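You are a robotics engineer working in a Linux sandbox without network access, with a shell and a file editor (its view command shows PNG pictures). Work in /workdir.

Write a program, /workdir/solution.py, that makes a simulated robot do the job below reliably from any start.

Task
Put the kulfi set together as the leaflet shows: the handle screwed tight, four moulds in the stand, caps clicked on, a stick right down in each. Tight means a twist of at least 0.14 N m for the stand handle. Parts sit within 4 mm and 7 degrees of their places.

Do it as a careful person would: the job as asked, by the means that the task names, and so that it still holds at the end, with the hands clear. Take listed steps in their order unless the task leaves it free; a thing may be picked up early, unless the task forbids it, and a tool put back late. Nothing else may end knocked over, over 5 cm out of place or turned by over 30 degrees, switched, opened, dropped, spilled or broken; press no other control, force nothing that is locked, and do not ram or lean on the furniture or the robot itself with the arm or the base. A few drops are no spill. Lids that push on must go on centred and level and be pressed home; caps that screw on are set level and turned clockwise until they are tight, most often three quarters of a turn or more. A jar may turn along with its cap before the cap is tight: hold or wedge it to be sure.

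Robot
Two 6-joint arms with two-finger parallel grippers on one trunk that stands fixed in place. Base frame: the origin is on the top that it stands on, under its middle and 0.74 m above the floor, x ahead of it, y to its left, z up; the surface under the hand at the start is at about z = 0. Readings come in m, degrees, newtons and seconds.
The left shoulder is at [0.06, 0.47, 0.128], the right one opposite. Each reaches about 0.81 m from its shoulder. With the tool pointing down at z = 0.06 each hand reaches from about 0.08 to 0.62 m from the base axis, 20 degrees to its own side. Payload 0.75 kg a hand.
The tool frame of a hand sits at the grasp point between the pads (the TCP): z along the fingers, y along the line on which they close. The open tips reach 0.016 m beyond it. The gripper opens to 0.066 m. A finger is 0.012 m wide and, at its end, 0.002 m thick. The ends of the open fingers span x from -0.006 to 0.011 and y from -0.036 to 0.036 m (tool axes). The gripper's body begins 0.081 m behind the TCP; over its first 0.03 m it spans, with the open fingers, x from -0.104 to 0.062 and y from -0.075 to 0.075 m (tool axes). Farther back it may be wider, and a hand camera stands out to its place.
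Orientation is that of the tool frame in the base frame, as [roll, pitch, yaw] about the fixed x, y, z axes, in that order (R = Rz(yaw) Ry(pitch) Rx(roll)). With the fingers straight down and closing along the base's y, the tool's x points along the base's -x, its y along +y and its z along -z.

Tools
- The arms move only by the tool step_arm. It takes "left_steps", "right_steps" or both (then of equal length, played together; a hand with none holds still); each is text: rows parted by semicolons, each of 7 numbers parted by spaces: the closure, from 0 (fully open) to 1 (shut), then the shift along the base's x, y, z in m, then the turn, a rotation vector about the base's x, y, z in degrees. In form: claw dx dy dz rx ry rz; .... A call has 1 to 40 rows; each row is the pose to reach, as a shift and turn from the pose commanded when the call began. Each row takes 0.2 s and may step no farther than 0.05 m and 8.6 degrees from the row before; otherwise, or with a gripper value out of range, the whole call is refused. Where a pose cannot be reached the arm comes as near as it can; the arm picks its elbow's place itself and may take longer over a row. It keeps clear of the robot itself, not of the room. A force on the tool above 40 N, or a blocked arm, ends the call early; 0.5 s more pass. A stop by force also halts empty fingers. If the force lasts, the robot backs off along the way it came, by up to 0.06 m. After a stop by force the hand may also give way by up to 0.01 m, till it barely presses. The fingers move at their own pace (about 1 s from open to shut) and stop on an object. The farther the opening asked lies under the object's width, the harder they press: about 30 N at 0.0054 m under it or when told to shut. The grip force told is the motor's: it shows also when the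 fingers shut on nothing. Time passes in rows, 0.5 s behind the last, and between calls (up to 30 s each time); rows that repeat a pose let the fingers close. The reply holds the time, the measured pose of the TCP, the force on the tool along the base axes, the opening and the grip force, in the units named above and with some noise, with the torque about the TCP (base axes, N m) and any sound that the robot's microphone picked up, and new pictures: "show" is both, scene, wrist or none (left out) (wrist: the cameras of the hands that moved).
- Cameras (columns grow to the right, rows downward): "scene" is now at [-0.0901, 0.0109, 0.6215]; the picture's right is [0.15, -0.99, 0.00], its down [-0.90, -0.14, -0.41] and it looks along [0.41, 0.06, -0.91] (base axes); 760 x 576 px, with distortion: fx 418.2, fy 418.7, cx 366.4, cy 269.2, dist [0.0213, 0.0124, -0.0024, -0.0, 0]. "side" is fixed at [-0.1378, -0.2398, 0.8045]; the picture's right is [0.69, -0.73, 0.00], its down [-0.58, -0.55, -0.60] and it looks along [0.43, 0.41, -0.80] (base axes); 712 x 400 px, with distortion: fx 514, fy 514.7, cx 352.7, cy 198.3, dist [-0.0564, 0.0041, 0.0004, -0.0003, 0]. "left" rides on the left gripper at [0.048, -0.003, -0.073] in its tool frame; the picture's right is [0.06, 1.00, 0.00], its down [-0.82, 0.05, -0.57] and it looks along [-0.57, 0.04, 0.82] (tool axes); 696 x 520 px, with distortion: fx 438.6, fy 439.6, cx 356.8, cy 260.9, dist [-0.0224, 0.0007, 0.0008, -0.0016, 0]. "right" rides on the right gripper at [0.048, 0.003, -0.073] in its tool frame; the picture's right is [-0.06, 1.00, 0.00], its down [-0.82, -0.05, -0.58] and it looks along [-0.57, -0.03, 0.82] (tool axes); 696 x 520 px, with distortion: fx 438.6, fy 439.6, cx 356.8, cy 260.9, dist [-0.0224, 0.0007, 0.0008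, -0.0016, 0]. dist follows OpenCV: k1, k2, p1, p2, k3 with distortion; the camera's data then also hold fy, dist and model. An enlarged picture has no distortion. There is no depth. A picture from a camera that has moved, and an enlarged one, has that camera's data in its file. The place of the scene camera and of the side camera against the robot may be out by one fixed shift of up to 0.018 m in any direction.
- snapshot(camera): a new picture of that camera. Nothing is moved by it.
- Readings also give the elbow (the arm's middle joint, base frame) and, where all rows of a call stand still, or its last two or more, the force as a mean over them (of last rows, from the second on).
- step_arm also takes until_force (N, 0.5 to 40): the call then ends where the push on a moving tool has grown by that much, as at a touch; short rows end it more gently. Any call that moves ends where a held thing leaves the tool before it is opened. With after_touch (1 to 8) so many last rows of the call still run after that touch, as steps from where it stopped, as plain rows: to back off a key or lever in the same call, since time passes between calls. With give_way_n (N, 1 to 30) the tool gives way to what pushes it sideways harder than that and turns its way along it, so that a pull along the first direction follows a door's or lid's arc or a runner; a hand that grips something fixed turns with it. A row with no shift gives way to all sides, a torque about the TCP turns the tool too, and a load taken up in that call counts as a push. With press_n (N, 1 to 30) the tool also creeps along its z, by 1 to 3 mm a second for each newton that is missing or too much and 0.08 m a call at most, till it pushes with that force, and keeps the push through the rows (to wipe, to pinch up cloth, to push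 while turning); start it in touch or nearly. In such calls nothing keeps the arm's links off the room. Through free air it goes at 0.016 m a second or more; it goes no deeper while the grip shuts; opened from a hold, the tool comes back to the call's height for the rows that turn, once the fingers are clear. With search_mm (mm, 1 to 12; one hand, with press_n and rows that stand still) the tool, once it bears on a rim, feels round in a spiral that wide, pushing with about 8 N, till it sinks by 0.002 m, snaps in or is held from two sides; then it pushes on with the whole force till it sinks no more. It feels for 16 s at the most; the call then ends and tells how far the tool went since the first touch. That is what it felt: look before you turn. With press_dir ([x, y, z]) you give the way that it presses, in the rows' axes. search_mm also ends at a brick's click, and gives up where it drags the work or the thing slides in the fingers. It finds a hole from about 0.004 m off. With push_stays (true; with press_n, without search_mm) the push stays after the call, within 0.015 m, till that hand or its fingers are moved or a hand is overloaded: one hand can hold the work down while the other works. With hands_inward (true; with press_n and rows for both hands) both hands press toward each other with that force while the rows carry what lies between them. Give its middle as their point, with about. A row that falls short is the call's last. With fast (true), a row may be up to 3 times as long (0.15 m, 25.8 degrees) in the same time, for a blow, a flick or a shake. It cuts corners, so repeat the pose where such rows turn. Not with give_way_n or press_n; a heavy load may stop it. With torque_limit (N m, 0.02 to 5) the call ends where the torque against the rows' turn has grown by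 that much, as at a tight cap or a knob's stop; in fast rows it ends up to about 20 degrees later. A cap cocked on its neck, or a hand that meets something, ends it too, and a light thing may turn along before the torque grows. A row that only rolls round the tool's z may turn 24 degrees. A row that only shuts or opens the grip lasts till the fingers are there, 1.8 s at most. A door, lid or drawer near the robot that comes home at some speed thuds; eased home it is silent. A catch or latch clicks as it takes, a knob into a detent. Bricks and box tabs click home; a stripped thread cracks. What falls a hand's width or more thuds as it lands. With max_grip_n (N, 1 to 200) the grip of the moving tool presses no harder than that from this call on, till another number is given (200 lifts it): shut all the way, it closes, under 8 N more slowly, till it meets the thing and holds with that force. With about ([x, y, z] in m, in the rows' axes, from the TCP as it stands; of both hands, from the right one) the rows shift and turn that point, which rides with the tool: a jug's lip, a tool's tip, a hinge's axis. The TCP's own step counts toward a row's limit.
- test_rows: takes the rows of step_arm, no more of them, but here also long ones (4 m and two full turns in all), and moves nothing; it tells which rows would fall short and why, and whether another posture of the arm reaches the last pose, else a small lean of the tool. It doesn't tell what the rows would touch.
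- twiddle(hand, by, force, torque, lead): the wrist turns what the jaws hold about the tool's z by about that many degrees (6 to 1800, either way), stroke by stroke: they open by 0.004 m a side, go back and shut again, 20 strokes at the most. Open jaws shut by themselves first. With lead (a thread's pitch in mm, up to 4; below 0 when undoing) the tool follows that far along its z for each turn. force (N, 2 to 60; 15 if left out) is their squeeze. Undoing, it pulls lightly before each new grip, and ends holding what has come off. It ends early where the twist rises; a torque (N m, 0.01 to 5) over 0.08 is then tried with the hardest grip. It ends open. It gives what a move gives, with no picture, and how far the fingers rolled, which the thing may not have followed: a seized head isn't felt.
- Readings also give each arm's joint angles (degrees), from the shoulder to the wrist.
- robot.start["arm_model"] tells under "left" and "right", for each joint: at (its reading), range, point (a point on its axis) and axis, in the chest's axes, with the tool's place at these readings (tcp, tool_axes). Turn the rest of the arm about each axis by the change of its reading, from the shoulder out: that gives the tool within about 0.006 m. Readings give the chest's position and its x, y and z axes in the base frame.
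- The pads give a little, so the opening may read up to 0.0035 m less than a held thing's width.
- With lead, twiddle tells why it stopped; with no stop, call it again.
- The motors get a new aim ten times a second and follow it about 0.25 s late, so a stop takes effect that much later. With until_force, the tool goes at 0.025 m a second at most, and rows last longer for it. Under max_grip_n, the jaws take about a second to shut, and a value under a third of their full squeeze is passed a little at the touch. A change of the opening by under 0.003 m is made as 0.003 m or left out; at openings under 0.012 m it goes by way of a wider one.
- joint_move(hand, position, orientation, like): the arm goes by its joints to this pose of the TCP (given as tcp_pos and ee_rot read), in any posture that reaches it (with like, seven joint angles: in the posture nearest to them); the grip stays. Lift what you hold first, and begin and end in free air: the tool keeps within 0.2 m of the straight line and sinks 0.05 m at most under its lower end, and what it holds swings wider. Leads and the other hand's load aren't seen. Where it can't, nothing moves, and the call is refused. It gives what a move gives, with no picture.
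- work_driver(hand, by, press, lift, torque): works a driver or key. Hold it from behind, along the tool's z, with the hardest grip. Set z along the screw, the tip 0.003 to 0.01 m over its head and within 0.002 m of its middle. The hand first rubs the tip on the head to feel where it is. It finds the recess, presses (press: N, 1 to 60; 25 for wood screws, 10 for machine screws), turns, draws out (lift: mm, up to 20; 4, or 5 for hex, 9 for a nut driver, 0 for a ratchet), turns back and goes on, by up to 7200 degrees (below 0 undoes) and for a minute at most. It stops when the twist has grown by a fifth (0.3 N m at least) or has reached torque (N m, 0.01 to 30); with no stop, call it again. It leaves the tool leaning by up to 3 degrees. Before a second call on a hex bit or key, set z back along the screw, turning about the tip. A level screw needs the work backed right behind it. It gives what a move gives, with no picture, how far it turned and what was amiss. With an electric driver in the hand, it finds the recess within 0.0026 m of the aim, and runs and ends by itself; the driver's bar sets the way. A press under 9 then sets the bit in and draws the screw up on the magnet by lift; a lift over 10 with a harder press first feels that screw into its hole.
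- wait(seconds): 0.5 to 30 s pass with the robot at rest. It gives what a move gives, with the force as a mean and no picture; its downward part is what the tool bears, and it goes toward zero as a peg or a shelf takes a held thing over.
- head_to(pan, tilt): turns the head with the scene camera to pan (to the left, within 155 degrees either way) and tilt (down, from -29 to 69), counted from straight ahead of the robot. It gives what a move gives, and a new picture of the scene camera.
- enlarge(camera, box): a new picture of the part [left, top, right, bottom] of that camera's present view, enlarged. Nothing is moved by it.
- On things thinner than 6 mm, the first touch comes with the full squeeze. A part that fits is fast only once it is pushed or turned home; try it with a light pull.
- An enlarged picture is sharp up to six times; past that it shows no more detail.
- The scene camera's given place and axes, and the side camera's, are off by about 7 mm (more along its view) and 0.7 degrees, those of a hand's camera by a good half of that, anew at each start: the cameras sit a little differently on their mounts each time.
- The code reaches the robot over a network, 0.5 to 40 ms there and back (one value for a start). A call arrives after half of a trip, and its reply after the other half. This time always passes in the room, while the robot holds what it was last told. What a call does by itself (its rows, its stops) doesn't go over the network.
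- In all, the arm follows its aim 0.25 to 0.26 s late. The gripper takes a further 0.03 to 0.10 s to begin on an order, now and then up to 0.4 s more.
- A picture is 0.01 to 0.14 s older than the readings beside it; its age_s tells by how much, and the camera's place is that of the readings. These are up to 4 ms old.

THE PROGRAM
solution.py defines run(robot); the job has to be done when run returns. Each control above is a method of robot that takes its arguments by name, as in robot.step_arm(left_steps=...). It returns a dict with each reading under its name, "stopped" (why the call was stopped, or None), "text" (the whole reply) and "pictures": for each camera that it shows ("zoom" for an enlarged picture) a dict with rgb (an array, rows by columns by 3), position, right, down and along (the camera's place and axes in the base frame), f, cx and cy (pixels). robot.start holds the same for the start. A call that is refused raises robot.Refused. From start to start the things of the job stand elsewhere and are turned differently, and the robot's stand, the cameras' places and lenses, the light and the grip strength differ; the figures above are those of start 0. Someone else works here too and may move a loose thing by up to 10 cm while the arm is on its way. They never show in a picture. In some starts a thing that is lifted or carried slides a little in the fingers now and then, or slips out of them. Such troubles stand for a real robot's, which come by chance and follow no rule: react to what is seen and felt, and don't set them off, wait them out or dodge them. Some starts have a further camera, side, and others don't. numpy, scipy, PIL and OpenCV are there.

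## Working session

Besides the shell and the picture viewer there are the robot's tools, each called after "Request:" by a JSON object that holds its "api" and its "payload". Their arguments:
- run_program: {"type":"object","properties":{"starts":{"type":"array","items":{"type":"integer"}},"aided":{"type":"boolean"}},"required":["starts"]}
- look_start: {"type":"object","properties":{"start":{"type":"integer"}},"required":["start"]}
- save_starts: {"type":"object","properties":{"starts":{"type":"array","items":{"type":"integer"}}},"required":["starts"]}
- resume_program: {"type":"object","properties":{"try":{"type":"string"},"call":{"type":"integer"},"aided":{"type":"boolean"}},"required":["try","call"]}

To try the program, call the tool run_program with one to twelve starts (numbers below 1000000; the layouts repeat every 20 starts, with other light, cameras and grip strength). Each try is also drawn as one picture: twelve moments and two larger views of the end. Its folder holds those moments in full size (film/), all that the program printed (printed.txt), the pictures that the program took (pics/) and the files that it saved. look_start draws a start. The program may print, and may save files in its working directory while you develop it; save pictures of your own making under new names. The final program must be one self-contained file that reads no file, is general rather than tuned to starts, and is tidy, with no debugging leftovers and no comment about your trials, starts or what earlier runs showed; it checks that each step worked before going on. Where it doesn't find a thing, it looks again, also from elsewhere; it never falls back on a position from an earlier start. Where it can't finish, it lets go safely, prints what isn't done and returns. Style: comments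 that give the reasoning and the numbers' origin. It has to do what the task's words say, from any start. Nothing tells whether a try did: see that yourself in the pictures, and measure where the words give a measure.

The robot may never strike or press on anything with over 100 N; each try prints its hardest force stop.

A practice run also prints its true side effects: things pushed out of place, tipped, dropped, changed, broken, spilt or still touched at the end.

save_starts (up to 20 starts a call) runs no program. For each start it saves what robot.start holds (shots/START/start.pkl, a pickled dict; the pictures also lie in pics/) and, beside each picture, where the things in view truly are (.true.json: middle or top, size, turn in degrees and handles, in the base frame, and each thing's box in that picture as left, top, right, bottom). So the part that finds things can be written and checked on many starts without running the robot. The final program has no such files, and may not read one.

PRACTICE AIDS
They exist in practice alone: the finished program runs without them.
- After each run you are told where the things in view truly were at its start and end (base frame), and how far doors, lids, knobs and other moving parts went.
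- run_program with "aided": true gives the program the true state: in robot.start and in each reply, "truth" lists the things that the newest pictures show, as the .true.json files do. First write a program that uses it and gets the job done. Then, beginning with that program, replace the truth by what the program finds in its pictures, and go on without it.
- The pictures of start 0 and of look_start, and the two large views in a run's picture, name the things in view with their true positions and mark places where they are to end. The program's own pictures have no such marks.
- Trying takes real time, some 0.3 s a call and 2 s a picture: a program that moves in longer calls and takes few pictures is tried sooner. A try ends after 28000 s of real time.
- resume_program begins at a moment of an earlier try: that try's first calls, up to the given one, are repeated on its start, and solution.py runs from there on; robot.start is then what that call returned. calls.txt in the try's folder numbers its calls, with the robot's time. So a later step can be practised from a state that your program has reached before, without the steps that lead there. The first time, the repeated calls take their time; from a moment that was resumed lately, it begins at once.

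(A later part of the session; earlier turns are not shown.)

View /workdir/m.png

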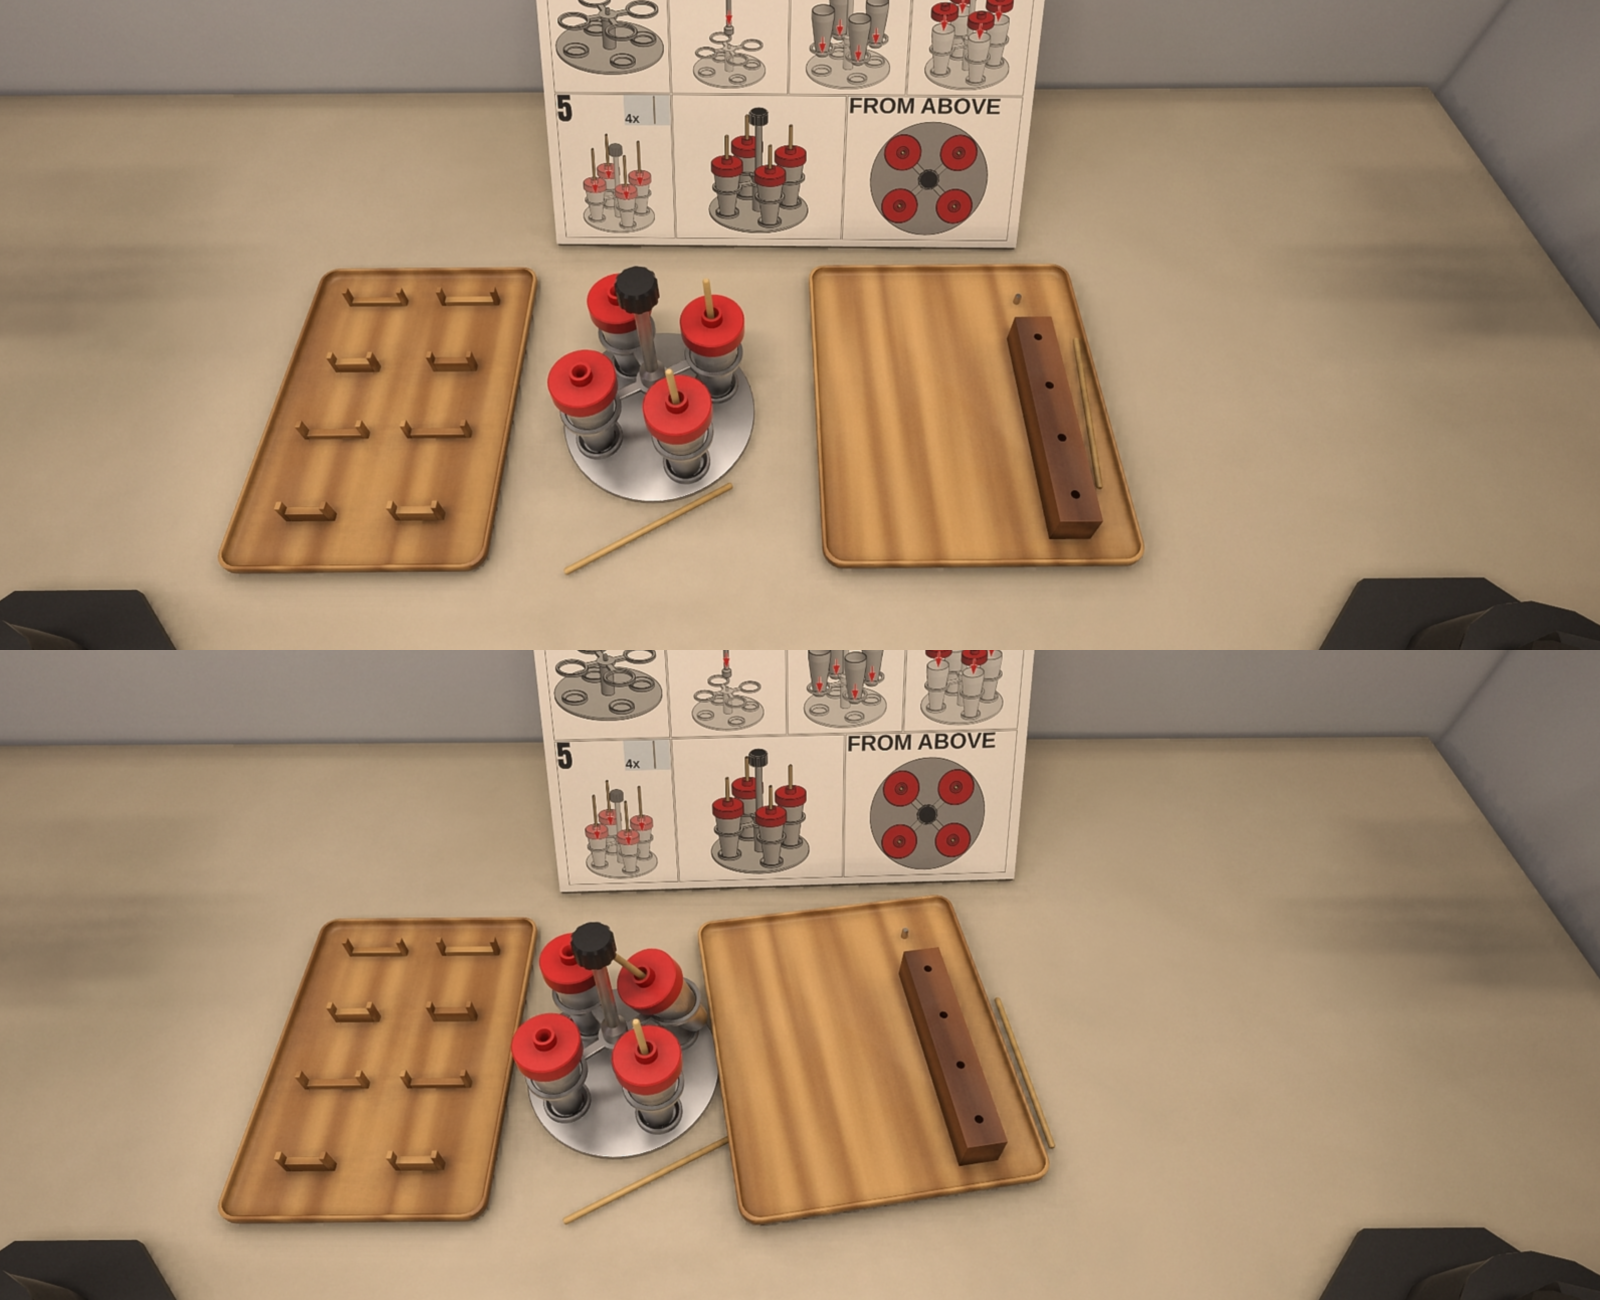

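```bash
cd /workdir && for r in runs/02[35]_*; do echo "== $r"; grep -E 'DROP|examined|TROUBLE' $r/log.txt | grep -v 'TROUBLE drill' | cut -c1-150 | head -24; done 2>/dev/null | head -230; cat dev/s3.py
```

```text
== runs/023_start120
[99 202s] DROP handle (125.7,49.0,42.3) z(-0.2,0.1,1.00)
[116 233s] examined handle 0.81 (126.5,48.8,0.5) z(-0.1,-0.1,1.00) (126.2,49.0,-1.2) z(0.4,-0.1,1.00) [0.1265 0.0489 0.0593]
[129 252s] DROP handle (236.4,76.2,68.2) z(0.3,-0.0,1.00)
[146 281s] examined handle 0.78 (238.2,73.2,8.6) z(-51.2,-25.5,0.04) (238.1,73.1,7.6) z(-51.3,-25.3,0.04) [0.1839 0.0464 0.0101]
[574 1019s] TROUBLE the cap is not where it was
[588 1052s] examined cap 0.78 (355.3,-47.4,4.5) z(-1.5,0.1,1.00) (356.3,-47.2,4.4) z(-0.4,-0.4,1.00) [ 0.3562 -0.0473  0.0154]
== runs/023_start121
[245 414s] DROP mould (327.6,427.7,74.1) z(57.3,0.3,-0.00)
[294 490s] DROP mould (259.0,177.7,144.5) z(0.0,-0.4,1.00)
== runs/023_start122
[393 651s] DROP cap (268.7,-195.1,65.9) z(-0.2,0.2,1.00)
[454 741s] DROP cap (334.7,-189.8,84.3) z(0.2,0.2,1.00)
[471 769s] examined cap 0.82 (335.7,-186.7,4.2) z(-1.3,0.8,1.00) (336.6,-186.9,3.2) z(-2.0,0.6,1.00) [ 0.3362 -0.1868  0.0142]
== runs/023_start123
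[510 851s] DROP stick (352.7,-223.2,50.3) z(-0.3,-1.8,1.00)
[538 912s] DROP stick (355.1,-226.4,48.3) z(1.0,0.2,1.00)
[556 956s] examined stick 0.8 (360.0,-193.8,7.1) z(-6.3,55.1,0.25) (361.1,-201.7,5.0) z(3.8,57.2,-0.00) [ 0.3656 -0.1343  0.005 ]
[653 1172s] TROUBLE the stick is not where it was
[668 1204s] examined stick 0.76 (364.0,-161.7,4.7) z(-20.9,41.4,0.59) (361.6,-189.0,5.5) z(3.9,57.2,-0.00) [ 0.3662 -0.1217  0.0055]
[682 1232s] TROUBLE the fingers closed to 0 mm on the stick
[697 1266s] examined stick 0.75 (365.5,-67.4,5.0) z(-25.6,-38.7,0.59) (366.1,-53.7,4.1) z(-3.4,-57.2,0.01) [ 0.3622 -0.1211  0.005 ]
[711 1290s] TROUBLE the fingers closed to 0 mm on the stick
[726 1325s] examined stick 0.74 (358.2,-160.0,5.9) z(-20.1,42.4,0.57) (356.6,-188.3,6.8) z(3.6,57.2,-0.02) [ 0.3609 -0.1209  0.0054]
[740 1348s] TROUBLE the fingers closed to 0 mm on the stick
== runs/023_start124
== runs/023_start125
[273 463s] DROP mould (377.7,429.5,103.0) z(57.3,0.7,0.00)
[297 496s] DROP mould (289.5,191.4,88.3) z(-0.1,0.2,1.00)
[314 524s] examined mould 0.83 (276.7,193.5,8.7) z(-49.9,27.4,0.11) (275.2,192.5,10.8) z(-49.9,27.3,0.12) [0.2368 0.2135 0.016 ]
[388 647s] TROUBLE the mould sits askew
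== runs/023_start126
[367 648s] DROP cap (331.0,-93.5,65.3) z(-0.1,0.2,1.00)
[432 762s] DROP cap (394.9,-150.2,50.4) z(-0.1,-0.6,1.00)
== runs/023_start127
[318 558s] TROUBLE the mould is not where it was
[332 584s] examined mould 0.52 (251.5,60.0,76.9) z(36.8,15.8,-0.72) (254.9,40.8,62.7) z(41.5,36.0,-0.28) [0.2867 0.0684 0.0502]
[333 584s] TROUBLE what looked like a mould is none
[347 611s] examined mould 0.57 (311.1,118.3,12.0) z(5.9,-56.7,0.11) (313.2,108.6,9.4) z(-18.2,-39.7,0.65) [0.2992 0.0781 0.0378]
[351 634s] TROUBLE the mould is not where it was
[365 663s] examined mould 0.78 (165.0,70.2,11.2) z(33.4,-46.0,0.12) (163.7,68.8,11.5) z(36.1,-43.9,0.13) [0.1914 0.0351 0.0173]
== runs/023_start128
[78 163s] DROP handle (347.6,-280.4,119.6) z(0.3,0.1,1.00)
[95 186s] examined handle 0.59 (340.7,-277.8,9.5) z(50.6,-26.8,0.04) (339.9,-277.5,8.6) z(50.5,-26.6,0.08) [ 0.3932 -0.3056  0.0137]
[96 186s] TROUBLE no hand can bring a handle to the stand
[109 218s] TROUBLE the handle is not where it was
[168 422s] TROUBLE a handle is nowhere to be seen
[181 449s] TROUBLE the handle is not where it was
[237 622s] TROUBLE a handle is nowhere to be seen
[250 650s] TROUBLE the handle is not where it was
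[307 846s] TROUBLE a handle is nowhere to be seen
[320 873s] TROUBLE the handle is not where it was
[376 1094s] TROUBLE a handle is nowhere to be seen
[386 1107s] TROUBLE no hand can bring a handle to the stand
== runs/023_start129
[244 429s] DROP mould (258.9,383.7,74.1) z(55.9,-12.7,-0.00)
== runs/023_start130
[376 651s] DROP cap (274.2,-151.4,50.4) z(0.2,-0.1,1.00)
[401 693s] DROP cap (283.4,-73.7,116.6) z(12.6,6.6,0.97)
[418 721s] examined cap 0.81 (268.6,-82.8,4.4) z(-1.5,0.8,1.00) (268.8,-83.1,3.6) z(-2.4,1.7,1.00) [ 0.2684 -0.0828  0.0146]
== runs/023_start131
[539 920s] DROP stick (408.9,-307.6,130.1) z(-0.6,0.4,1.00)
[556 959s] examined stick 0.81 (527.2,-350.1,5.4) z(-40.2,24.0,0.58) (517.0,-345.0,9.2) z(-40.8,24.7,0.55) [ 0.469  -0.3159  0.0467]
[572 1001s] TROUBLE the fingers closed to 0 mm on the stick
[596 1056s] TROUBLE the fingers closed to 0 mm on the stick
[619 1103s] TROUBLE the fingers closed to 0 mm on the stick
[641 1150s] TROUBLE the fingers closed to 0 mm on the stick
[664 1196s] TROUBLE the fingers closed to 0 mm on the stick
[686 1240s] TROUBLE the fingers closed to 0 mm on the stick
[711 1288s] TROUBLE the fingers closed to 0 mm on the stick
[729 1326s] TROUBLE the right hand cannot get at the stick
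[746 1361s] TROUBLE the right hand cannot get at the stick
== runs/025_start132
[79 176s] DROP handle (246.2,12.7,45.1) z(0.6,1.3,1.00)
[98 208s] examined handle 0.81 (245.4,12.9,0.2) z(-0.1,-0.1,1.00) (245.7,12.9,-0.4) z(-0.1,-0.1,1.00) [0.2456 0.0128 0.0601]
[319 593s] TROUBLE the mould is not where it was
[350 667s] TROUBLE the mould is not where it was
[366 690s] examined mould 0.62 (584.8,-215.3,11.0) z(-55.8,10.8,0.13) (436.0,-183.7,95.2) z(52.2,-7.6,-0.39) [ 0.4761 -0.1895  0.0781]
[367 690s] TROUBLE what looked like a mould is none
[426 852s] examined mould 0.48 (134.0,-523.7,10.6) z(7.3,56.4,0.12) (150.6,-525.5,0.9) z(-5.2,55.2,0.25) [ 0.1467 -0.4831  0.0119]
[427 852s] TROUBLE what looked like a mould is none
[457 925s] examined mould 0.51 (427.0,336.0,81.6) z(2.6,-38.8,-0.73) (428.4,331.2,78.7) z(3.4,-55.4,-0.25) [0.431  0.2886 0.0679]
[458 925s] TROUBLE what looked like a mould is none
[474 951s] examined mould 0.63 (448.4,-191.3,80.5) z(38.1,13.5,-0.71) (479.7,-204.2,38.6) z(-5.3,55.1,0.26) [ 0.4756 -0.1618  0.0499]
[475 951s] TROUBLE what looked like a mould is none
[491 977s] examined mould 0.59 (580.9,-220.4,12.4) z(-45.8,18.5,0.51) (452.3,-172.8,67.8) z(18.2,-14.3,0.92) [ 0.4662 -0.1837  0.1081]
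[492 977s] TROUBLE what looked like a mould is none
[518 1047s] TROUBLE the mould is not where it was
[538 1085s] examined mould 0.46 (385.6,295.2,31.0) z(57.2,-0.5,-0.05) (387.9,288.1,34.2) z(57.0,5.0,-0.06) [0.4317 0.2919 0.0315]
[539 1085s] TROUBLE what looked like a mould is none
[606 1244s] TROUBLE a mould is nowhere to be seen
[622 1273s] examined mould 0.61 (514.7,-133.0,11.7) z(-16.2,-54.6,0.11) (483.0,-113.4,46.3) z(-4.4,-56.8,-0.11) [ 0.4796 -0.157   0.0416]
[623 1273s] TROUBLE what looked like a mould is none
[639 1301s] examined mould 0.8 (387.1,371.0,31.0) z(56.8,-7.3,-0.02) (389.7,373.5,30.2) z(57.3,-0.7,-0.01) [0.4337 0.373  0.03  ]
== runs/025_start133
[260 459s] DROP mould (146.5,315.6,145.3) z(54.8,4.6,0.28)
[279 486s] examined mould 0.79 (168.3,333.8,17.2) z(56.3,-9.6,0.08) (162.9,328.3,27.4) z(56.9,-6.4,-0.02) [0.2066 0.3234 0.0266]
[292 509s] DROP mould (160.7,325.9,70.4) z(57.2,-3.1,0.01)
[311 538s] examined mould 0.79 (174.7,330.4,16.1) z(56.4,-8.8,0.09) (169.6,325.5,25.3) z(57.0,-5.5,-0.01) [0.2134 0.3213 0.0249]
[371 662s] DROP mould (260.1,-54.7,112.4) z(0.1,0.5,1.00)
[390 694s] examined mould 0.82 (273.0,-80.8,9.8) z(-56.5,-6.1,0.12) (271.7,-81.0,11.0) z(-56.5,-5.9,0.13) [ 0.2283 -0.0856  0.0165]
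== runs/025_start134
[382 672s] DROP cap (313.0,234.2,147.2) z(-0.2,-0.3,1.00)
[401 698s] examined cap 0.8 (377.5,264.6,21.3) z(-0.1,-0.1,-1.00) (376.3,264.8,20.8) z(-1.6,0.4,-1.00) [0.376  0.2649 0.0098]
[415 729s] DROP cap (308.8,239.7,150.8) z(0.0,-0.3,1.00)
[434 755s] examined cap 0.8 (395.7,265.5,21.2) z(-0.1,0.0,-1.00) (393.8,266.6,21.4) z(-2.5,0.4,-1.00) [0.3933 0.2667 0.0104]
[441 768s] examined cap 0.8 (331.0,273.1,21.2) z(-0.2,1.3,-1.00) (328.7,272.1,22.1) z(-0.9,10.7,-0.98) [0.3286 0.2742 0.0113]
[452 790s] DROP cap (406.1,-48.5,50.3) z(0.1,-0.1,1.00)
[471 819s] examined cap 0.8 (330.4,272.1,22.0) z(0.0,10.1,-0.98) (328.9,271.9,22.3) z(-0.6,10.4,-0.98) [0.3288 0.2739 0.0114]
[478 834s] examined cap 0.8 (395.6,265.4,21.4) z(-0.9,0.4,-1.00) (394.1,266.4,21.2) z(-1.5,-0.1,-1.00) [0.3938 0.2664 0.0102]
== runs/025_start135
[384 691s] TROUBLE the cap is not where it was
[401 718s] examined cap 0.8 (316.0,-189.7,4.2) z(-1.4,0.7,1.00) (316.7,-189.9,3.1) z(-1.3,0.4,1.00) [ 0.3165 -0.1898  0.0141]
[577 980s] DROP stick (352.7,-227.3,47.7) z(-0.3,-0.5,1.00)
[662 1114s] DROP stick (220.2,-232.5,52.8) z(-0.4,-0.1,1.00)
[713 1196s] DROP stick (259.8,96.5,216.7) z(0.3,-0.0,1.00)
[732 1224s] examined stick 0.85 (171.1,8.1,2.6) z(20.2,53.6,-0.00) (171.1,7.7,2.8) z(20.2,53.6,-0.01) [0.1949 0.0709 0.0024]
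== runs/025_start136
[80 171s] DROP handle (448.9,-126.7,45.8) z(0.2,-0.2,1.00)
[106 215s] DROP handle (178.1,48.6,45.9) z(-0.1,-0.3,1.00)
[125 244s] examined handle 0.8 (177.3,47.6,0.1) z(-0.1,-0.0,1.00) (178.2,47.5,0.5) z(-0.2,0.0,1.00) [0.178  0.0475 0.061 ]
[138 266s] DROP handle (232.8,77.0,53.4) z(-0.1,-0.6,1.00)
[157 297s] examined handle 0.78 (231.4,76.8,0.2) z(-0.1,-0.0,1.00) (231.9,76.7,0.2) z(-0.1,0.0,1.00) [0.2318 0.0767 0.0607]
== runs/025_start137
[77 162s] TROUBLE the right arm was stopped: stopped in row 6 (right hand): the held thing left the tool; the commanded pose is now the measured one
[97 195s] TROUBLE the right arm was stopped: stopped in row 6 (right hand): the held thing left the tool; the commanded pose is now the measured one
[316 530s] DROP mould (351.3,139.6,126.4) z(-0.1,0.4,1.00)
[340 567s] DROP mould (412.8,99.9,177.2) z(-0.1,-0.0,1.00)
[359 596s] examined mould 0.61 (466.9,87.7,8.5) z(-33.7,-0.0,0.81) (425.3,89.5,39.9) z(-21.7,4.0,0.92) [0.4086 0.0926 0.0806]
[360 596s] TROUBLE what looked like a mould is none
[380 626s] DROP mould (380.8,243.5,74.6) z(57.3,-1.1,0.02)
[419 687s] TROUBLE the mould cannot be made out in the fingers
[441 737s] TROUBLE the mould is not where it was
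[457 763s] examined mould 0.82 (179.9,8.6,11.3) z(42.0,-28.9,0.46) (179.9,9.8,9.9) z(49.1,-28.8,0.12) [ 0.2176 -0.0123  0.0152]
[466 789s] examined mould 0.61 (481.0,87.4,7.2) z(-28.8,13.8,0.83) (396.3,60.0,88.7) z(-20.0,19.3,0.88) [0.3809 0.0748 0.1272]
[467 789s] TROUBLE what looked like a mould is none
[483 819s] examined mould 0.81 (179.9,10.0,9.7) z(49.0,-28.8,0.13) (180.1,9.9,10.4) z(49.0,-28.9,0.12) [ 0.2177 -0.0123  0.0155]
[525 920s] examined mould 0.6 (150.0,-413.2,12.6) z(-51.3,24.7,0.11) (248.0,-272.1,90.6) z(-56.6,1.9,-0.15) [ 0.2046 -0.2707  0.0841]
[526 920s] TROUBLE what looked like a mould is none
[577 1052s] TROUBLE the mould is not where it was
[646 1206s] TROUBLE a mould is nowhere to be seen
[662 1228s] examined mould 0.64 (563.3,-265.9,11.5) z(-22.1,45.1,0.48) (547.7,-263.0,5.6) z(-15.6,44.5,0.57) [ 0.5358 -0.2288  0.0306]
[663 1228s] TROUBLE what looked like a mould is none
[679 1259s] examined mould 0.52 (578.8,-243.2,76.6) z(-38.6,9.4,-0.72) (555.6,-243.3,102.5) z(-42.1,11.7,-0.65) [ 0.5232 -0.2343  0.074 ]
[680 1259s] TROUBLE what looked like a mould is none
[696 1283s] examined mould 0.62 (589.2,148.7,76.4) z(-39.3,-8.7,-0.71) (522.3,127.1,160.7) z(-31.9,-4.9,-0.83) [0.4978 0.1234 0.1244]
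[697 1283s] TROUBLE what looked like a mould is none
[719 1329s] examined mould 0.54 (525.1,78.5,76.7) z(21.9,34.0,-0.71) (505.8,134.7,128.7) z(11.1,55.5,-0.15) [0.5143 0.1773 0.1219]
== runs/025_start138
[375 672s] DROP cap (439.8,-166.4,91.6) z(4.4,1.1,1.00)
[394 702s] examined cap 0.77 (438.1,-167.7,4.7) z(-1.3,0.4,1.00) (440.1,-167.3,4.6) z(-0.1,-0.5,1.00) [ 0.4401 -0.1674  0.0156]
[483 850s] DROP cap (441.2,-167.9,99.8) z(-0.4,-0.3,1.00)
[502 880s] examined cap 0.79 (437.7,-158.8,4.7) z(-0.9,0.4,1.00) (439.2,-158.4,4.3) z(0.0,-0.5,1.00) [ 0.4392 -0.1585  0.0153]
[516 910s] DROP cap (460.2,-267.4,124.2) z(10.0,4.4,0.98)
[535 938s] examined cap 0.78 (458.2,-270.0,4.3) z(-0.8,0.7,1.00) (461.0,-269.4,4.8) z(-0.5,-0.4,1.00) [ 0.4609 -0.2695  0.0158]
== runs/025_start139
[535 915s] DROP stick (363.2,-225.2,77.2) z(-0.1,-0.7,1.00)
[554 944s] examined stick 0.72 (356.6,-270.6,6.6) z(-56.8,7.6,-0.00) (209.0,-251.7,7.5) z(56.5,-4.4,0.15) [ 0.2755 -0.2569  0.0178]
[568 974s] DROP stick (317.3,-190.1,75.9) z(-1.4,0.1,1.00)
[587 1006s] examined stick 0.71 (214.2,-251.9,7.9) z(56.5,-4.3,0.15) (351.3,-262.1,31.1) z(-56.6,3.7,-0.14) [ 0.2846 -0.2578  0.0215]
[594 1024s] examined stick 0.77 (251.4,-223.4,5.8) z(-8.8,46.0,0.58) (264.7,-144.1,8.8) z(-20.5,-49.6,0.35) [ 0.2405 -0.2026  0.0324]
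[633 1092s] DROP stick (248.5,1.7,144.5) z(-0.5,0.1,1.00)
[652 1123s] examined stick 0.8 (266.0,-144.9,8.4) z(-21.1,-49.3,0.35) (222.2,-247.7,49.6) z(20.5,50.0,-0.33) [ 0.2463 -0.1888  0.0273]
[659 1137s] examined stick 0.68 (355.6,-262.8,31.0) z(-56.6,4.3,-0.14) (349.2,-263.8,20.7) z(-56.8,4.3,-0.10) [ 0.2822 -0.2587  0.0137]
[668 1160s] examined stick 0.83 (181.3,133.8,0.5) z(21.2,-50.9,0.27) (247.4,15.9,2.2) z(-28.2,49.8,0.00) [0.2141 0.0746 0.0024]
[719 1260s] TROUBLE the fingers closed to 0 mm on the stick
[737 1291s] examined stick 0.84 (246.4,15.2,3.1) z(-28.6,49.7,0.01) (180.8,132.3,1.1) z(28.2,-49.9,0.01) [0.214  0.0735 0.0017]
[746 1314s] examined stick 0.7 (344.3,-266.2,19.9) z(-56.7,6.2,-0.09) (375.4,-270.5,23.7) z(-56.7,5.0,-0.12) [ 0.3087 -0.2646  0.0157]
[758 1340s] TROUBLE the right arm was stopped: stopped in row 14 (right hand): the held thing left the tool; the commanded pose is now the measured on
[776 1378s] examined stick 0.82 (180.5,133.7,1.7) z(27.3,-50.4,0.01) (245.3,15.0,1.9) z(-27.4,50.3,0.00) [0.213  0.0743 0.002 ]
[783 1399s] examined stick 0.76 (183.3,5.9,6.3) z(54.6,9.5,0.25) (182.4,6.4,11.9) z(56.5,8.8,0.06) [0.249  0.0167 0.016 ]
[791 1423s] examined stick 0.75 (211.7,10.4,5.4) z(46.0,8.9,0.57) (177.9,8.0,47.0) z(56.4,10.2,-0.03) [0.2443 0.02   0.0453]
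[805 1457s] TROUBLE the fingers closed to 0 mm on the stick
[822 1487s] examined stick 0.84 (244.8,14.9,2.7) z(-27.5,50.3,0.00) (181.2,133.1,1.6) z(27.2,-50.4,0.00) [0.2133 0.0737 0.0016]
[830 1507s] examined stick 0.76 (184.2,6.4,11.4) z(56.4,9.3,0.06) (300.9,27.4,39.7) z(-56.4,-9.7,0.03) [0.2344 0.0161 0.0417]
[839 1534s] examined stick 0.8 (178.9,-10.8,6.9) z(-4.0,-47.0,0.57) (204.0,-162.5,7.4) z(-9.6,56.5,0.02) [ 0.1927 -0.0959  0.0085]
[856 1560s] TROUBLE the fingers closed to 0 mm on the stick
[873 1589s] examined stick 0.83 (180.3,133.6,2.4) z(27.5,-50.3,-0.00) (245.2,15.1,1.8) z(-27.5,50.3,0.00) [0.2129 0.0744 0.0019]
[882 1612s] examined stick 0.82 (201.9,-156.0,8.6) z(-9.5,56.5,0.01) (207.2,-181.3,4.8) z(-9.6,56.5,0.03) [ 0.1959 -0.1148  0.0066]
[892 1644s] examined stick 0.74 (190.9,7.1,6.0) z(46.2,8.8,0.57) (164.4,3.9,43.6) z(56.5,9.1,-0.04) [0.231  0.0146 0.0411]
== runs/025_start145
[240 408s] DROP mould (248.3,427.3,75.5) z(57.3,0.9,-0.02)
[288 486s] DROP mould (399.7,207.9,148.7) z(0.1,0.2,1.00)
[315 521s] DROP mould (315.0,312.3,103.2) z(34.5,-31.4,0.58)
[334 549s] examined mould 0.81 (316.2,312.4,14.9) z(-56.9,-0.8,0.12) (316.9,311.8,14.7) z(-56.9,-0.4,0.12) [0.2732 0.3115 0.0199]
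[400 662s] TROUBLE the cap is not where it was
[417 694s] examined cap 0.82 (260.2,-30.6,4.3) z(-1.0,0.1,1.00) (260.4,-30.6,4.1) z(-0.8,-1.0,1.00) [ 0.2603 -0.0308  0.0151]
== runs/025_start147
[619 1027s] DROP stick (308.7,36.7,210.7) z(-0.3,-0.1,1.00)
[638 1058s] examined stick 0.84 (147.1,-10.7,2.7) z(56.1,11.7,-0.00) (146.9,-11.2,3.5) z(56.1,11.6,-0.00) [0.213  0.0025 0.0032]
[649 1079s] DROP stick (259.8,-229.5,49.7) z(0.2,-0.2,1.00)
[668 1108s] examined stick 0.83 (146.6,-10.7,3.9) z(56.1,11.7,-0.01) (279.5,15.9,2.2) z(-56.1,-11.6,0.01) [0.2134 0.0022 0.003 ]
[681 1133s] DROP stick (319.6,-146.7,111.7) z(1.2,-1.2,1.00)
[700 1163s] examined stick 0.85 (278.6,16.7,3.0) z(-56.1,-11.6,0.01) (147.2,-11.3,3.6) z(56.1,11.7,-0.00) [0.2133 0.0025 0.0035]
[709 1188s] examined stick 0.8 (324.3,-142.0,7.1) z(48.4,30.7,-0.01) (326.0,-142.8,5.2) z(48.0,31.3,-0.01) [ 0.3825 -0.1059  0.0046]
from pic import *
import harness
ims = []
for f in sorted(glob.glob('/workdir/runs/023_*/log.txt')):
    run = f.split('/')[-2]; ck = None
    for l in open(f):
        if 'checkpoint' in l: ck = int(l.split()[-1])
        if 'examined' not in l: continue
        n = int(l[1:].split()[0]); job = restore(f'/workdir/runs/{run}/ck_{ck}.pkl'); room = job.room
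        old = next(p for p in room.parts if p.stray); C = calls(run)
        shots = [i + 1 for i, c in enumerate(C[:n]) if c[0] == 'snapshot' and c[1]['camera'] != 'scene'][-2:]
        try: views = [old.stray] + [hand_view(job, run, k) for k in shots]
        except AssertionError as e: print(run, 'no pictures', e); continue
        truth = [q for q in true_parts(truth_at(run, n + 1)) if q.kind == old.kind]
        room.parts.remove(old); others = list(room.parts); job.ghosts = []; job.seek(old.stray, old.kind)
        for part in [old] + room.besides(*others)[:1]:
            t = time.time(); T, share, count = triangulate(views, part.shape, part.T, others)
            c = place(T, part.shape.middle)
            print(run, n, part.kind, l.split()[4], f'-> {share:.2f}/{count}', min(([round(x * 1e3) for x in c - q.centre()] for q in truth), key=np.linalg.norm), ps(T), f'{time.time() - t:.1f}s', flush=True)
```

```bash
cd /workdir && sed -n '/^\[2[6-9][0-9] /,/^\[368 /p' runs/025_start132/log.txt | grep -vE 'checkpoint|\] down |hinted (leaflet|cap|stick|handle|stand|mould tray)|seek (leaflet|cap|stick|handle|mould tray)' | cut -c1-330 | head -90
```

```text
[261 466s] sight mould 0.74 [-0.2  0.6 -0.1]mm [-0.  -0.3 -0. ]deg
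[264 470s] gripped mould 0.0373 [ 0.5 -1.1 -1.1]mm [ 0.  -0.3 -0.4]deg
[266 472s] in hand mould 0.8 [ 0.9  0.2 -0.2]mm [-0.   0.7  0.1]deg 0.0372
[268 478s] in hand mould 0.82 [0.1 0.  0. ]mm [-0.1 -0.3  0.1]deg 0.0372
[269 478s] watch stand 0.74 [-0.  -0.1  0. ]mm [ 0. -0.  0.]deg
[276 488s] landed [0.7 0.7 0.1]mm [ 0.5 -0.4  0.4]deg
[279 492s] sight mould 0.81 [-0.1 -0.3 -0.6]mm [-0.4  0.4  0. ]deg
[279 492s] placed [ 1.1  1.  -0.5]mm [ 0.1 -0.  90.1]deg
[279 492s] PLAN mould 3.3 (388.6,293.9,29.5) z(57.3,-0.7,0.01) left 75 3
[282 501s] sight mould 0.77 [-0.2 -1.1  0.2]mm [0.  0.1 0.2]deg
[284 503s] sight mould 0.77 [-0.3  0.4  0. ]mm [ 0.   0.4 -0. ]deg
[287 507s] gripped mould 0.0377 [ 0.   0.6 -1.1]mm [ 0.1 -0.1 -0.3]deg
[289 509s] in hand mould 0.71 [ 0.1 -0.8  0.2]mm [ 0.1  0.4 -0.5]deg 0.0377
[291 516s] in hand mould 0.8 [0.2 0.  0.7]mm [ 0.  -0.9 -0. ]deg 0.0377
[292 516s] watch stand 0.73 [-0.   0.1  0. ]mm [-0.   0.   0.1]deg
[299 526s] landed [-0.   0.4 -0.9]mm [-0.2  1.2  0.3]deg
[302 530s] sight mould 0.79 [-2.   0.2 -0.4]mm [-0.2  0.   0. ]deg
[302 530s] placed [-3.5  0.4 -1.4]mm [  -1.9   -0.4 -169.7]deg
[306 542s] hinted mould 0.00/0 (260.3,295.5,30.0) z(57.3,-0.7,-0.00) 0.00/0 (261.3,375.5,30.0) z(57.3,-0.7,-0.00) 0.46/112 (387.9,295.9,32.8) z(57.0,-4.1,-0.07) 0.00/0 (389.3,373.8,30.0) z(57.3,-0.7,-0.00) 0.44/118 (395.7,99.3,2.6) z(1.3,-1.8,1.00) 0.00/0 (261.0,295.1,29.5) z(57.3,-0.5,-0.00) 0.46/112 (387.8,295.8,32.5) z(57.0,-
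[306 542s] searched mould 0.58/79 (614.3,205.9,49.6) z(-49.9,-20.1,-0.35) 0.57/83 (535.3,182.6,12.6) z(48.6,10.8,0.49) 0.55/91 (618.5,182.6,12.1) z(-56.8,-4.8,0.10) 0.62/47 (584.4,-119.5,11.5) z(-57.0,-0.6,0.11) 0.59/54 (606.5,223.3,75.3) z(-21.4,-34.2,-0.71) 0.51/71 (597.2,226.4,77.4) z(-15.7,-36.6,-0.72)
[309 548s] hinted mould 0.25/78 (256.9,294.4,29.3) z(57.3,-1.2,-0.00) 0.00/0 (261.3,375.5,30.0) z(57.3,-0.7,-0.00) 0.39/67 (391.1,289.7,30.9) z(57.3,1.5,-0.01) 0.00/0 (389.3,373.8,30.0) z(57.3,-0.7,-0.00) 0.60/22 (390.9,96.0,3.9) z(-0.4,0.1,1.00) 0.37/84 (271.0,291.5,29.0) z(57.3,0.9,0.00) 0.42/66 (391.2,289.8,30.4) z(57.3,1.4,-
[309 548s] searched mould 0.74/46 (505.5,110.1,48.3) z(28.0,46.3,-0.33) 0.61/71 (497.9,151.2,74.4) z(34.7,20.6,-0.71) 0.62/66 (546.5,99.9,11.8) z(-1.5,57.0,0.10) 0.71/31 (533.4,187.9,7.6) z(30.5,11.2,0.82) 0.67/31 (532.8,190.3,8.0) z(32.0,6.9,0.82) 0.69/26 (558.2,170.1,11.8) z(-27.4,-41.0,0.51)
[309 548s] rejected mould (505.5,110.1,48.3) z(28.0,46.3,-0.33)
[309 548s] rejected mould (533.4,187.9,7.6) z(30.5,11.2,0.82)
[309 548s] rejected mould (532.8,190.3,8.0) z(32.0,6.9,0.82)
[309 548s] rejected mould (558.2,170.1,11.8) z(-27.4,-41.0,0.51)
[309 548s] rejected mould (569.2,152.3,12.0) z(-37.8,-31.7,0.51)
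[314 566s] hinted mould 0.62/42 (265.0,292.3,29.5) z(57.2,2.6,-0.00) 0.51/49 (267.7,360.4,27.9) z(57.3,-0.6,-0.02) 0.00/0 (388.3,293.8,30.0) z(57.3,-0.7,-0.00) 0.00/0 (389.3,373.8,30.0) z(57.3,-0.7,-0.00) 0.60/112 (395.0,92.2,4.3) z(0.7,0.2,1.00) 0.60/42 (265.7,289.5,29.7) z(56.9,6.9,-0.02) 0.00/0 (388.8,294.0,29.3) z(57.3,-0.7,
[314 566s] searched mould 0.70/42 (265.0,292.3,29.5) z(57.2,2.6,-0.00) 0.71/34 (85.9,364.5,10.3) z(46.0,33.1,0.15) 0.69/25 (162.5,412.7,10.9) z(-49.2,-28.4,0.13) 0.72/19 (86.5,360.7,10.4) z(42.5,37.7,0.13) 0.57/35 (121.1,357.8,13.6) z(48.7,-13.1,0.47) 0.50/48 (148.8,395.7,49.7) z(32.2,-43.6,-0.32)
[314 566s] seek mould (265.0,292.3,29.5) z(57.2,2.6,-0.00) None 
[314 566s] PLAN mould 8.5 (265.0,292.3,29.5) z(57.2,2.6,-0.00) left 90 (138.2,87.8,11.0) z(28.4,-49.2,0.12)
[319 593s] sight mould 0.23 [ 3.7 -2.2 -0.2]mm [-0.   0.1  0.4]deg
[319 593s] TROUBLE the mould is not where it was
[320 593s] truth [('stand', [351, 135, 32], 0, -95.0), ('mould', [392, 169, 48], 0, 176.0), ('stick', [265, -180, 72], 0, -90.0), ('mould', [311, 101, 48], 0, -95.0), ('stick', [309, -182, 72], 1, -90.0), ('mould', [424, 375, 30], 90, -90.0), ('stick', [353, -180, 72], 2, -90.0), ('mould', [318, 173, 48], 0, -85.0), ('stick', [4
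[328 597s] seated mould 0 0.85 [-0.2 -0.9 -1.1]mm [ 0.  -0.3  0.1]deg
[328 597s] seated mould 2 0.82 [-0.7 -0.   0.5]mm [-0.2  0.9  0. ]deg
[328 597s] seated mould 3 0.83 [-0.9 -0.9 -1. ]mm [-0.5  0.5 -0. ]deg
[328 597s] hinted mould 0.46/75 (258.8,290.6,30.3) z(57.3,-2.2,-0.00) 0.44/71 (265.6,376.5,30.3) z(57.2,-4.0,-0.01) 0.51/64 (384.0,293.8,29.4) z(57.2,-3.0,-0.02) 0.60/67 (386.9,371.6,31.6) z(56.8,-7.7,-0.02) 0.33/84 (391.1,93.4,3.9) z(0.8,0.1,1.00) 0.47/74 (261.0,289.8,29.9) z(57.3,-1.7,-0.00) 0.49/63 (384.2,294.6,28.6) z(57.3,-
[328 597s] searched mould 0.60/81 (501.4,-189.7,16.1) z(-48.2,10.5,0.51) 0.61/63 (580.0,-219.9,12.7) z(-45.9,18.3,0.51) 0.56/81 (542.7,-171.6,8.7) z(-32.6,-10.3,0.80) 0.60/62 (585.2,-215.5,10.9) z(-55.8,11.1,0.12) 0.58/72 (540.0,-192.9,12.0) z(-33.0,5.4,0.81) 0.56/74 (543.9,-180.4,8.3) z(-33.4,-4.2,0.81)
[329 597s] vs truth stand[7, -1, -1] mould[5, -3, 0] stick[4, -1, -1] mould[8, 0, 0] stick[5, -1, -1] mould[-27, -209, 18] stick[3, -1, -1] mould[8, 0, 0] stick[4, -2, -1] cap[5, -1, 0] cap[4, -1, 0] cap[5, -2, 0] cap[4, -2, 0] handle[7, -1, -1] {'leaflet': 1, 'cap tray': 1, 'mould tray': 1, 'stand': 1, 'handle': 1, 'mould': 3, 
[332 608s] hinted mould 0.37/98 (262.7,292.4,30.9) z(57.2,2.7,0.01) 0.00/0 (260.1,375.6,30.0) z(57.3,-0.8,0.00) 0.52/131 (386.0,295.9,31.2) z(57.2,-3.5,-0.03) 0.00/0 (388.0,373.9,30.0) z(57.3,-0.8,0.00) 0.49/100 (392.6,98.6,4.0) z(0.3,-0.3,1.00) 0.40/104 (262.7,291.2,31.3) z(57.2,2.7,0.00) 0.51/131 (386.1,295.9,30.7) z(57.2,-3.6
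[332 608s] searched mould 0.59/97 (611.6,179.8,12.3) z(-48.7,10.5,0.49) 0.62/74 (544.6,100.4,-0.0) z(-0.7,0.1,1.00) 0.61/74 (544.6,100.1,-0.1) z(-0.6,0.2,1.00) 0.69/44 (535.9,58.4,75.9) z(14.6,37.8,-0.71) 0.55/89 (623.2,179.6,11.7) z(-56.9,-2.8,0.11) 0.56/72 (548.5,157.0,8.5) z(-2.3,-33.6,0.81)
[332 608s] rejected mould (535.9,58.4,75.9) z(14.6,37.8,-0.71)
[335 615s] hinted mould 0.28/66 (255.7,290.5,30.1) z(57.3,1.4,-0.00) 0.00/0 (260.1,375.6,30.0) z(57.3,-0.8,0.00) 0.47/52 (387.2,290.5,31.5) z(57.3,-0.0,-0.00) 0.00/0 (388.0,373.9,30.0) z(57.3,-0.8,0.00) 0.57/85 (387.9,90.7,3.4) z(0.4,-0.4,1.00) 0.28/66 (257.6,290.2,29.7) z(57.3,1.5,-0.00) 0.49/51 (389.2,289.8,29.3) z(57.3,0.2,0.
[335 615s] searched mould 0.40/67 (477.1,161.5,7.9) z(-10.0,31.8,0.81) 0.28/33 (449.8,170.7,7.8) z(27.8,16.9,0.82) 0.26/33 (448.7,175.7,7.7) z(30.4,12.2,0.82) 0.28/39 (439.3,176.1,11.8) z(49.6,1.7,0.50) 0.26/43 (488.7,163.4,8.1) z(29.0,16.3,0.81) 0.18/35 (467.2,166.1,10.9) z(56.1,-9.4,0.12)
[340 632s] hinted mould 0.00/0 (259.0,295.6,30.0) z(57.3,-0.8,0.00) 0.00/0 (260.1,375.6,30.0) z(57.3,-0.8,0.00) 0.58/62 (385.4,290.8,30.4) z(57.2,2.9,0.00) 0.81/39 (388.0,376.3,29.2) z(57.3,-0.1,-0.01) 0.56/42 (394.7,96.7,2.3) z(0.7,-0.1,1.00) 0.00/0 (261.0,295.1,29.5) z(57.3,-0.5,-0.00) 0.58/62 (385.5,287.5,29.2) z(57.2,3.5,0.0
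[340 632s] rejected mould (388.0,376.3,29.2) z(57.3,-0.1,-0.01)
[340 632s] searched mould 0.89/39 (388.0,376.3,29.2) z(57.3,-0.1,-0.01) 0.68/41 (397.8,407.2,16.5) z(54.4,-16.9,0.11) 0.64/29 (470.2,386.6,15.3) z(-49.6,-28.0,0.11) 0.63/28 (83.8,357.0,12.6) z(28.7,-40.7,0.49) 0.63/27 (473.4,379.5,16.9) z(-53.6,-19.4,0.09) 0.60/30 (468.9,390.8,14.6) z(-44.9,-34.8,0.13)
[340 632s] rejected mould (388.0,376.3,29.2) z(57.3,-0.1,-0.01)
[340 632s] rejected mould (397.8,407.2,16.5) z(54.4,-16.9,0.11)
[340 632s] rejected mould (470.2,386.6,15.3) z(-49.6,-28.0,0.11)
[340 632s] rejected mould (83.8,357.0,12.6) z(28.7,-40.7,0.49)
[340 632s] rejected mould (473.4,379.5,16.9) z(-53.6,-19.4,0.09)
[340 632s] rejected mould (70.2,300.6,48.8) z(28.2,45.9,-0.34)
[345 650s] hinted mould 0.00/0 (259.0,295.6,30.0) z(57.3,-0.8,0.00) 0.00/0 (260.1,375.6,30.0) z(57.3,-0.8,0.00) 0.00/0 (387.0,293.9,30.0) z(57.3,-0.8,0.00) 0.00/0 (388.0,373.9,30.0) z(57.3,-0.8,0.00) 0.76/15 (385.0,97.9,3.1) z(-0.6,0.5,1.00) 0.00/0 (261.0,295.1,29.5) z(57.3,-0.5,-0.00) 0.00/0 (388.8,294.0,29.3) z(57.3,-0.7,0.01)
[345 650s] seek mould (385.0,97.9,3.1) z(-0.6,0.5,1.00) None 
[345 650s] PLAN mould 2.1 (385.0,97.9,3.1) z(-0.6,0.5,1.00) right 45 1
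[350 667s] sight mould 0.45 [ 3.5  0.1 -1.7]mm [ 1.  -0.1  0.3]deg
[350 667s] TROUBLE the mould is not where it was
[351 667s] truth [('stand', [351, 135, 32], 0, -95.0), ('mould', [392, 169, 48], 0, 176.0), ('stick', [265, -180, 72], 0, -90.0), ('mould', [311, 101, 48], 0, -95.0), ('stick', [309, -182, 72], 1, -90.0), ('mould', [424, 375, 30], 90, -90.0), ('stick', [353, -180, 72], 2, -90.0), ('mould', [318, 173, 48], 0, -85.0), ('stick', [4
[359 674s] seated mould 0 0.84 [-0.2 -0.9 -1.1]mm [-0.  -0.3  0.1]deg
[359 674s] seated mould 2 0.82 [-0.7 -0.   0.5]mm [-0.2  0.8  0. ]deg
[359 674s] seated mould 3 0.83 [-0.9 -0.9 -1. ]mm [-0.5  0.5 -0. ]deg
[359 674s] hinted mould 0.46/75 (259.1,290.0,30.6) z(57.3,-1.8,-0.00) 0.43/71 (265.4,376.3,30.2) z(57.2,-3.8,-0.01) 0.50/64 (383.4,294.3,29.5) z(57.3,-1.8,-0.01) 0.63/68 (387.0,371.0,31.1) z(56.8,-7.1,-0.02) 0.33/84 (390.7,93.5,3.8) z(0.7,0.6,1.00) 0.47/74 (260.6,289.7,29.7) z(57.3,-1.6,-0.00) 0.49/63 (384.2,295.1,28.7) z(57.3,-
[359 674s] searched mould 0.71/68 (387.0,371.0,31.1) z(56.8,-7.1,-0.02) 0.61/80 (496.5,-204.5,16.0) z(-45.0,20.5,0.51) 0.60/81 (501.3,-188.1,15.9) z(-48.3,9.5,0.51) 0.63/62 (584.8,-215.3,11.0) z(-55.8,10.8,0.13) 0.60/62 (580.6,-220.3,12.2) z(-45.8,18.5,0.51) 0.58/72 (540.3,-192.8,11.8) z(-33.2,4.9,0.81)
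[359 674s] rejected mould (387.0,371.0,31.1) z(56.8,-7.1,-0.02)
[359 674s] seek mould (584.8,-215.3,11.0) z(-55.8,10.8,0.13) None stray
[360 674s] vs truth stand[7, -1, -1] mould[5, -3, 0] stick[8, -3, -1] mould[8, 0, 0] stick[5, -1, -1] mould[-27, -209, 18] stick[3, -1, -1] mould[8, 0, 0] stick[4, -2, -1] cap[5, -1, 0] cap[4, -1, 0] cap[5, -2, 0] cap[4, -2, 0] handle[7, -1, -1] {'leaflet': 1, 'cap tray': 1, 'mould tray': 1, 'stand': 1, 'handle': 1, 'mould': 4, 
[366 690s] examined mould 0.62 (584.8,-215.3,11.0) z(-55.8,10.8,0.13) (436.0,-183.7,95.2) z(52.2,-7.6,-0.39) [ 0.4761 -0.1895  0.0781]
[367 690s] truth [('stand', [351, 135, 32], 0, -95.0), ('mould', [392, 169, 48], 0, 176.0), ('stick', [265, -180, 72], 0, -90.0), ('mould', [311, 101, 48], 0, -95.0), ('stick', [309, -182, 72], 1, -90.0), ('mould', [424, 375, 30], 90, -90.0), ('stick', [353, -180, 72], 2, -90.0), ('mould', [318, 173, 48], 0, -85.0), ('stick', [4
[367 690s] TROUBLE what looked like a mould is none
[368 690s] truth [('stand', [351, 135, 32], 0, -95.0), ('mould', [392, 169, 48], 0, 176.0), ('stick', [265, -180, 72], 0, -90.0), ('mould', [311, 101, 48], 0, -95.0), ('stick', [309, -182, 72], 1, -90.0), ('mould', [424, 375, 30], 90, -90.0), ('stick', [353, -180, 72], 2, -90.0), ('mould', [318, 173, 48], 0, -85.0), ('stick', [4
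```

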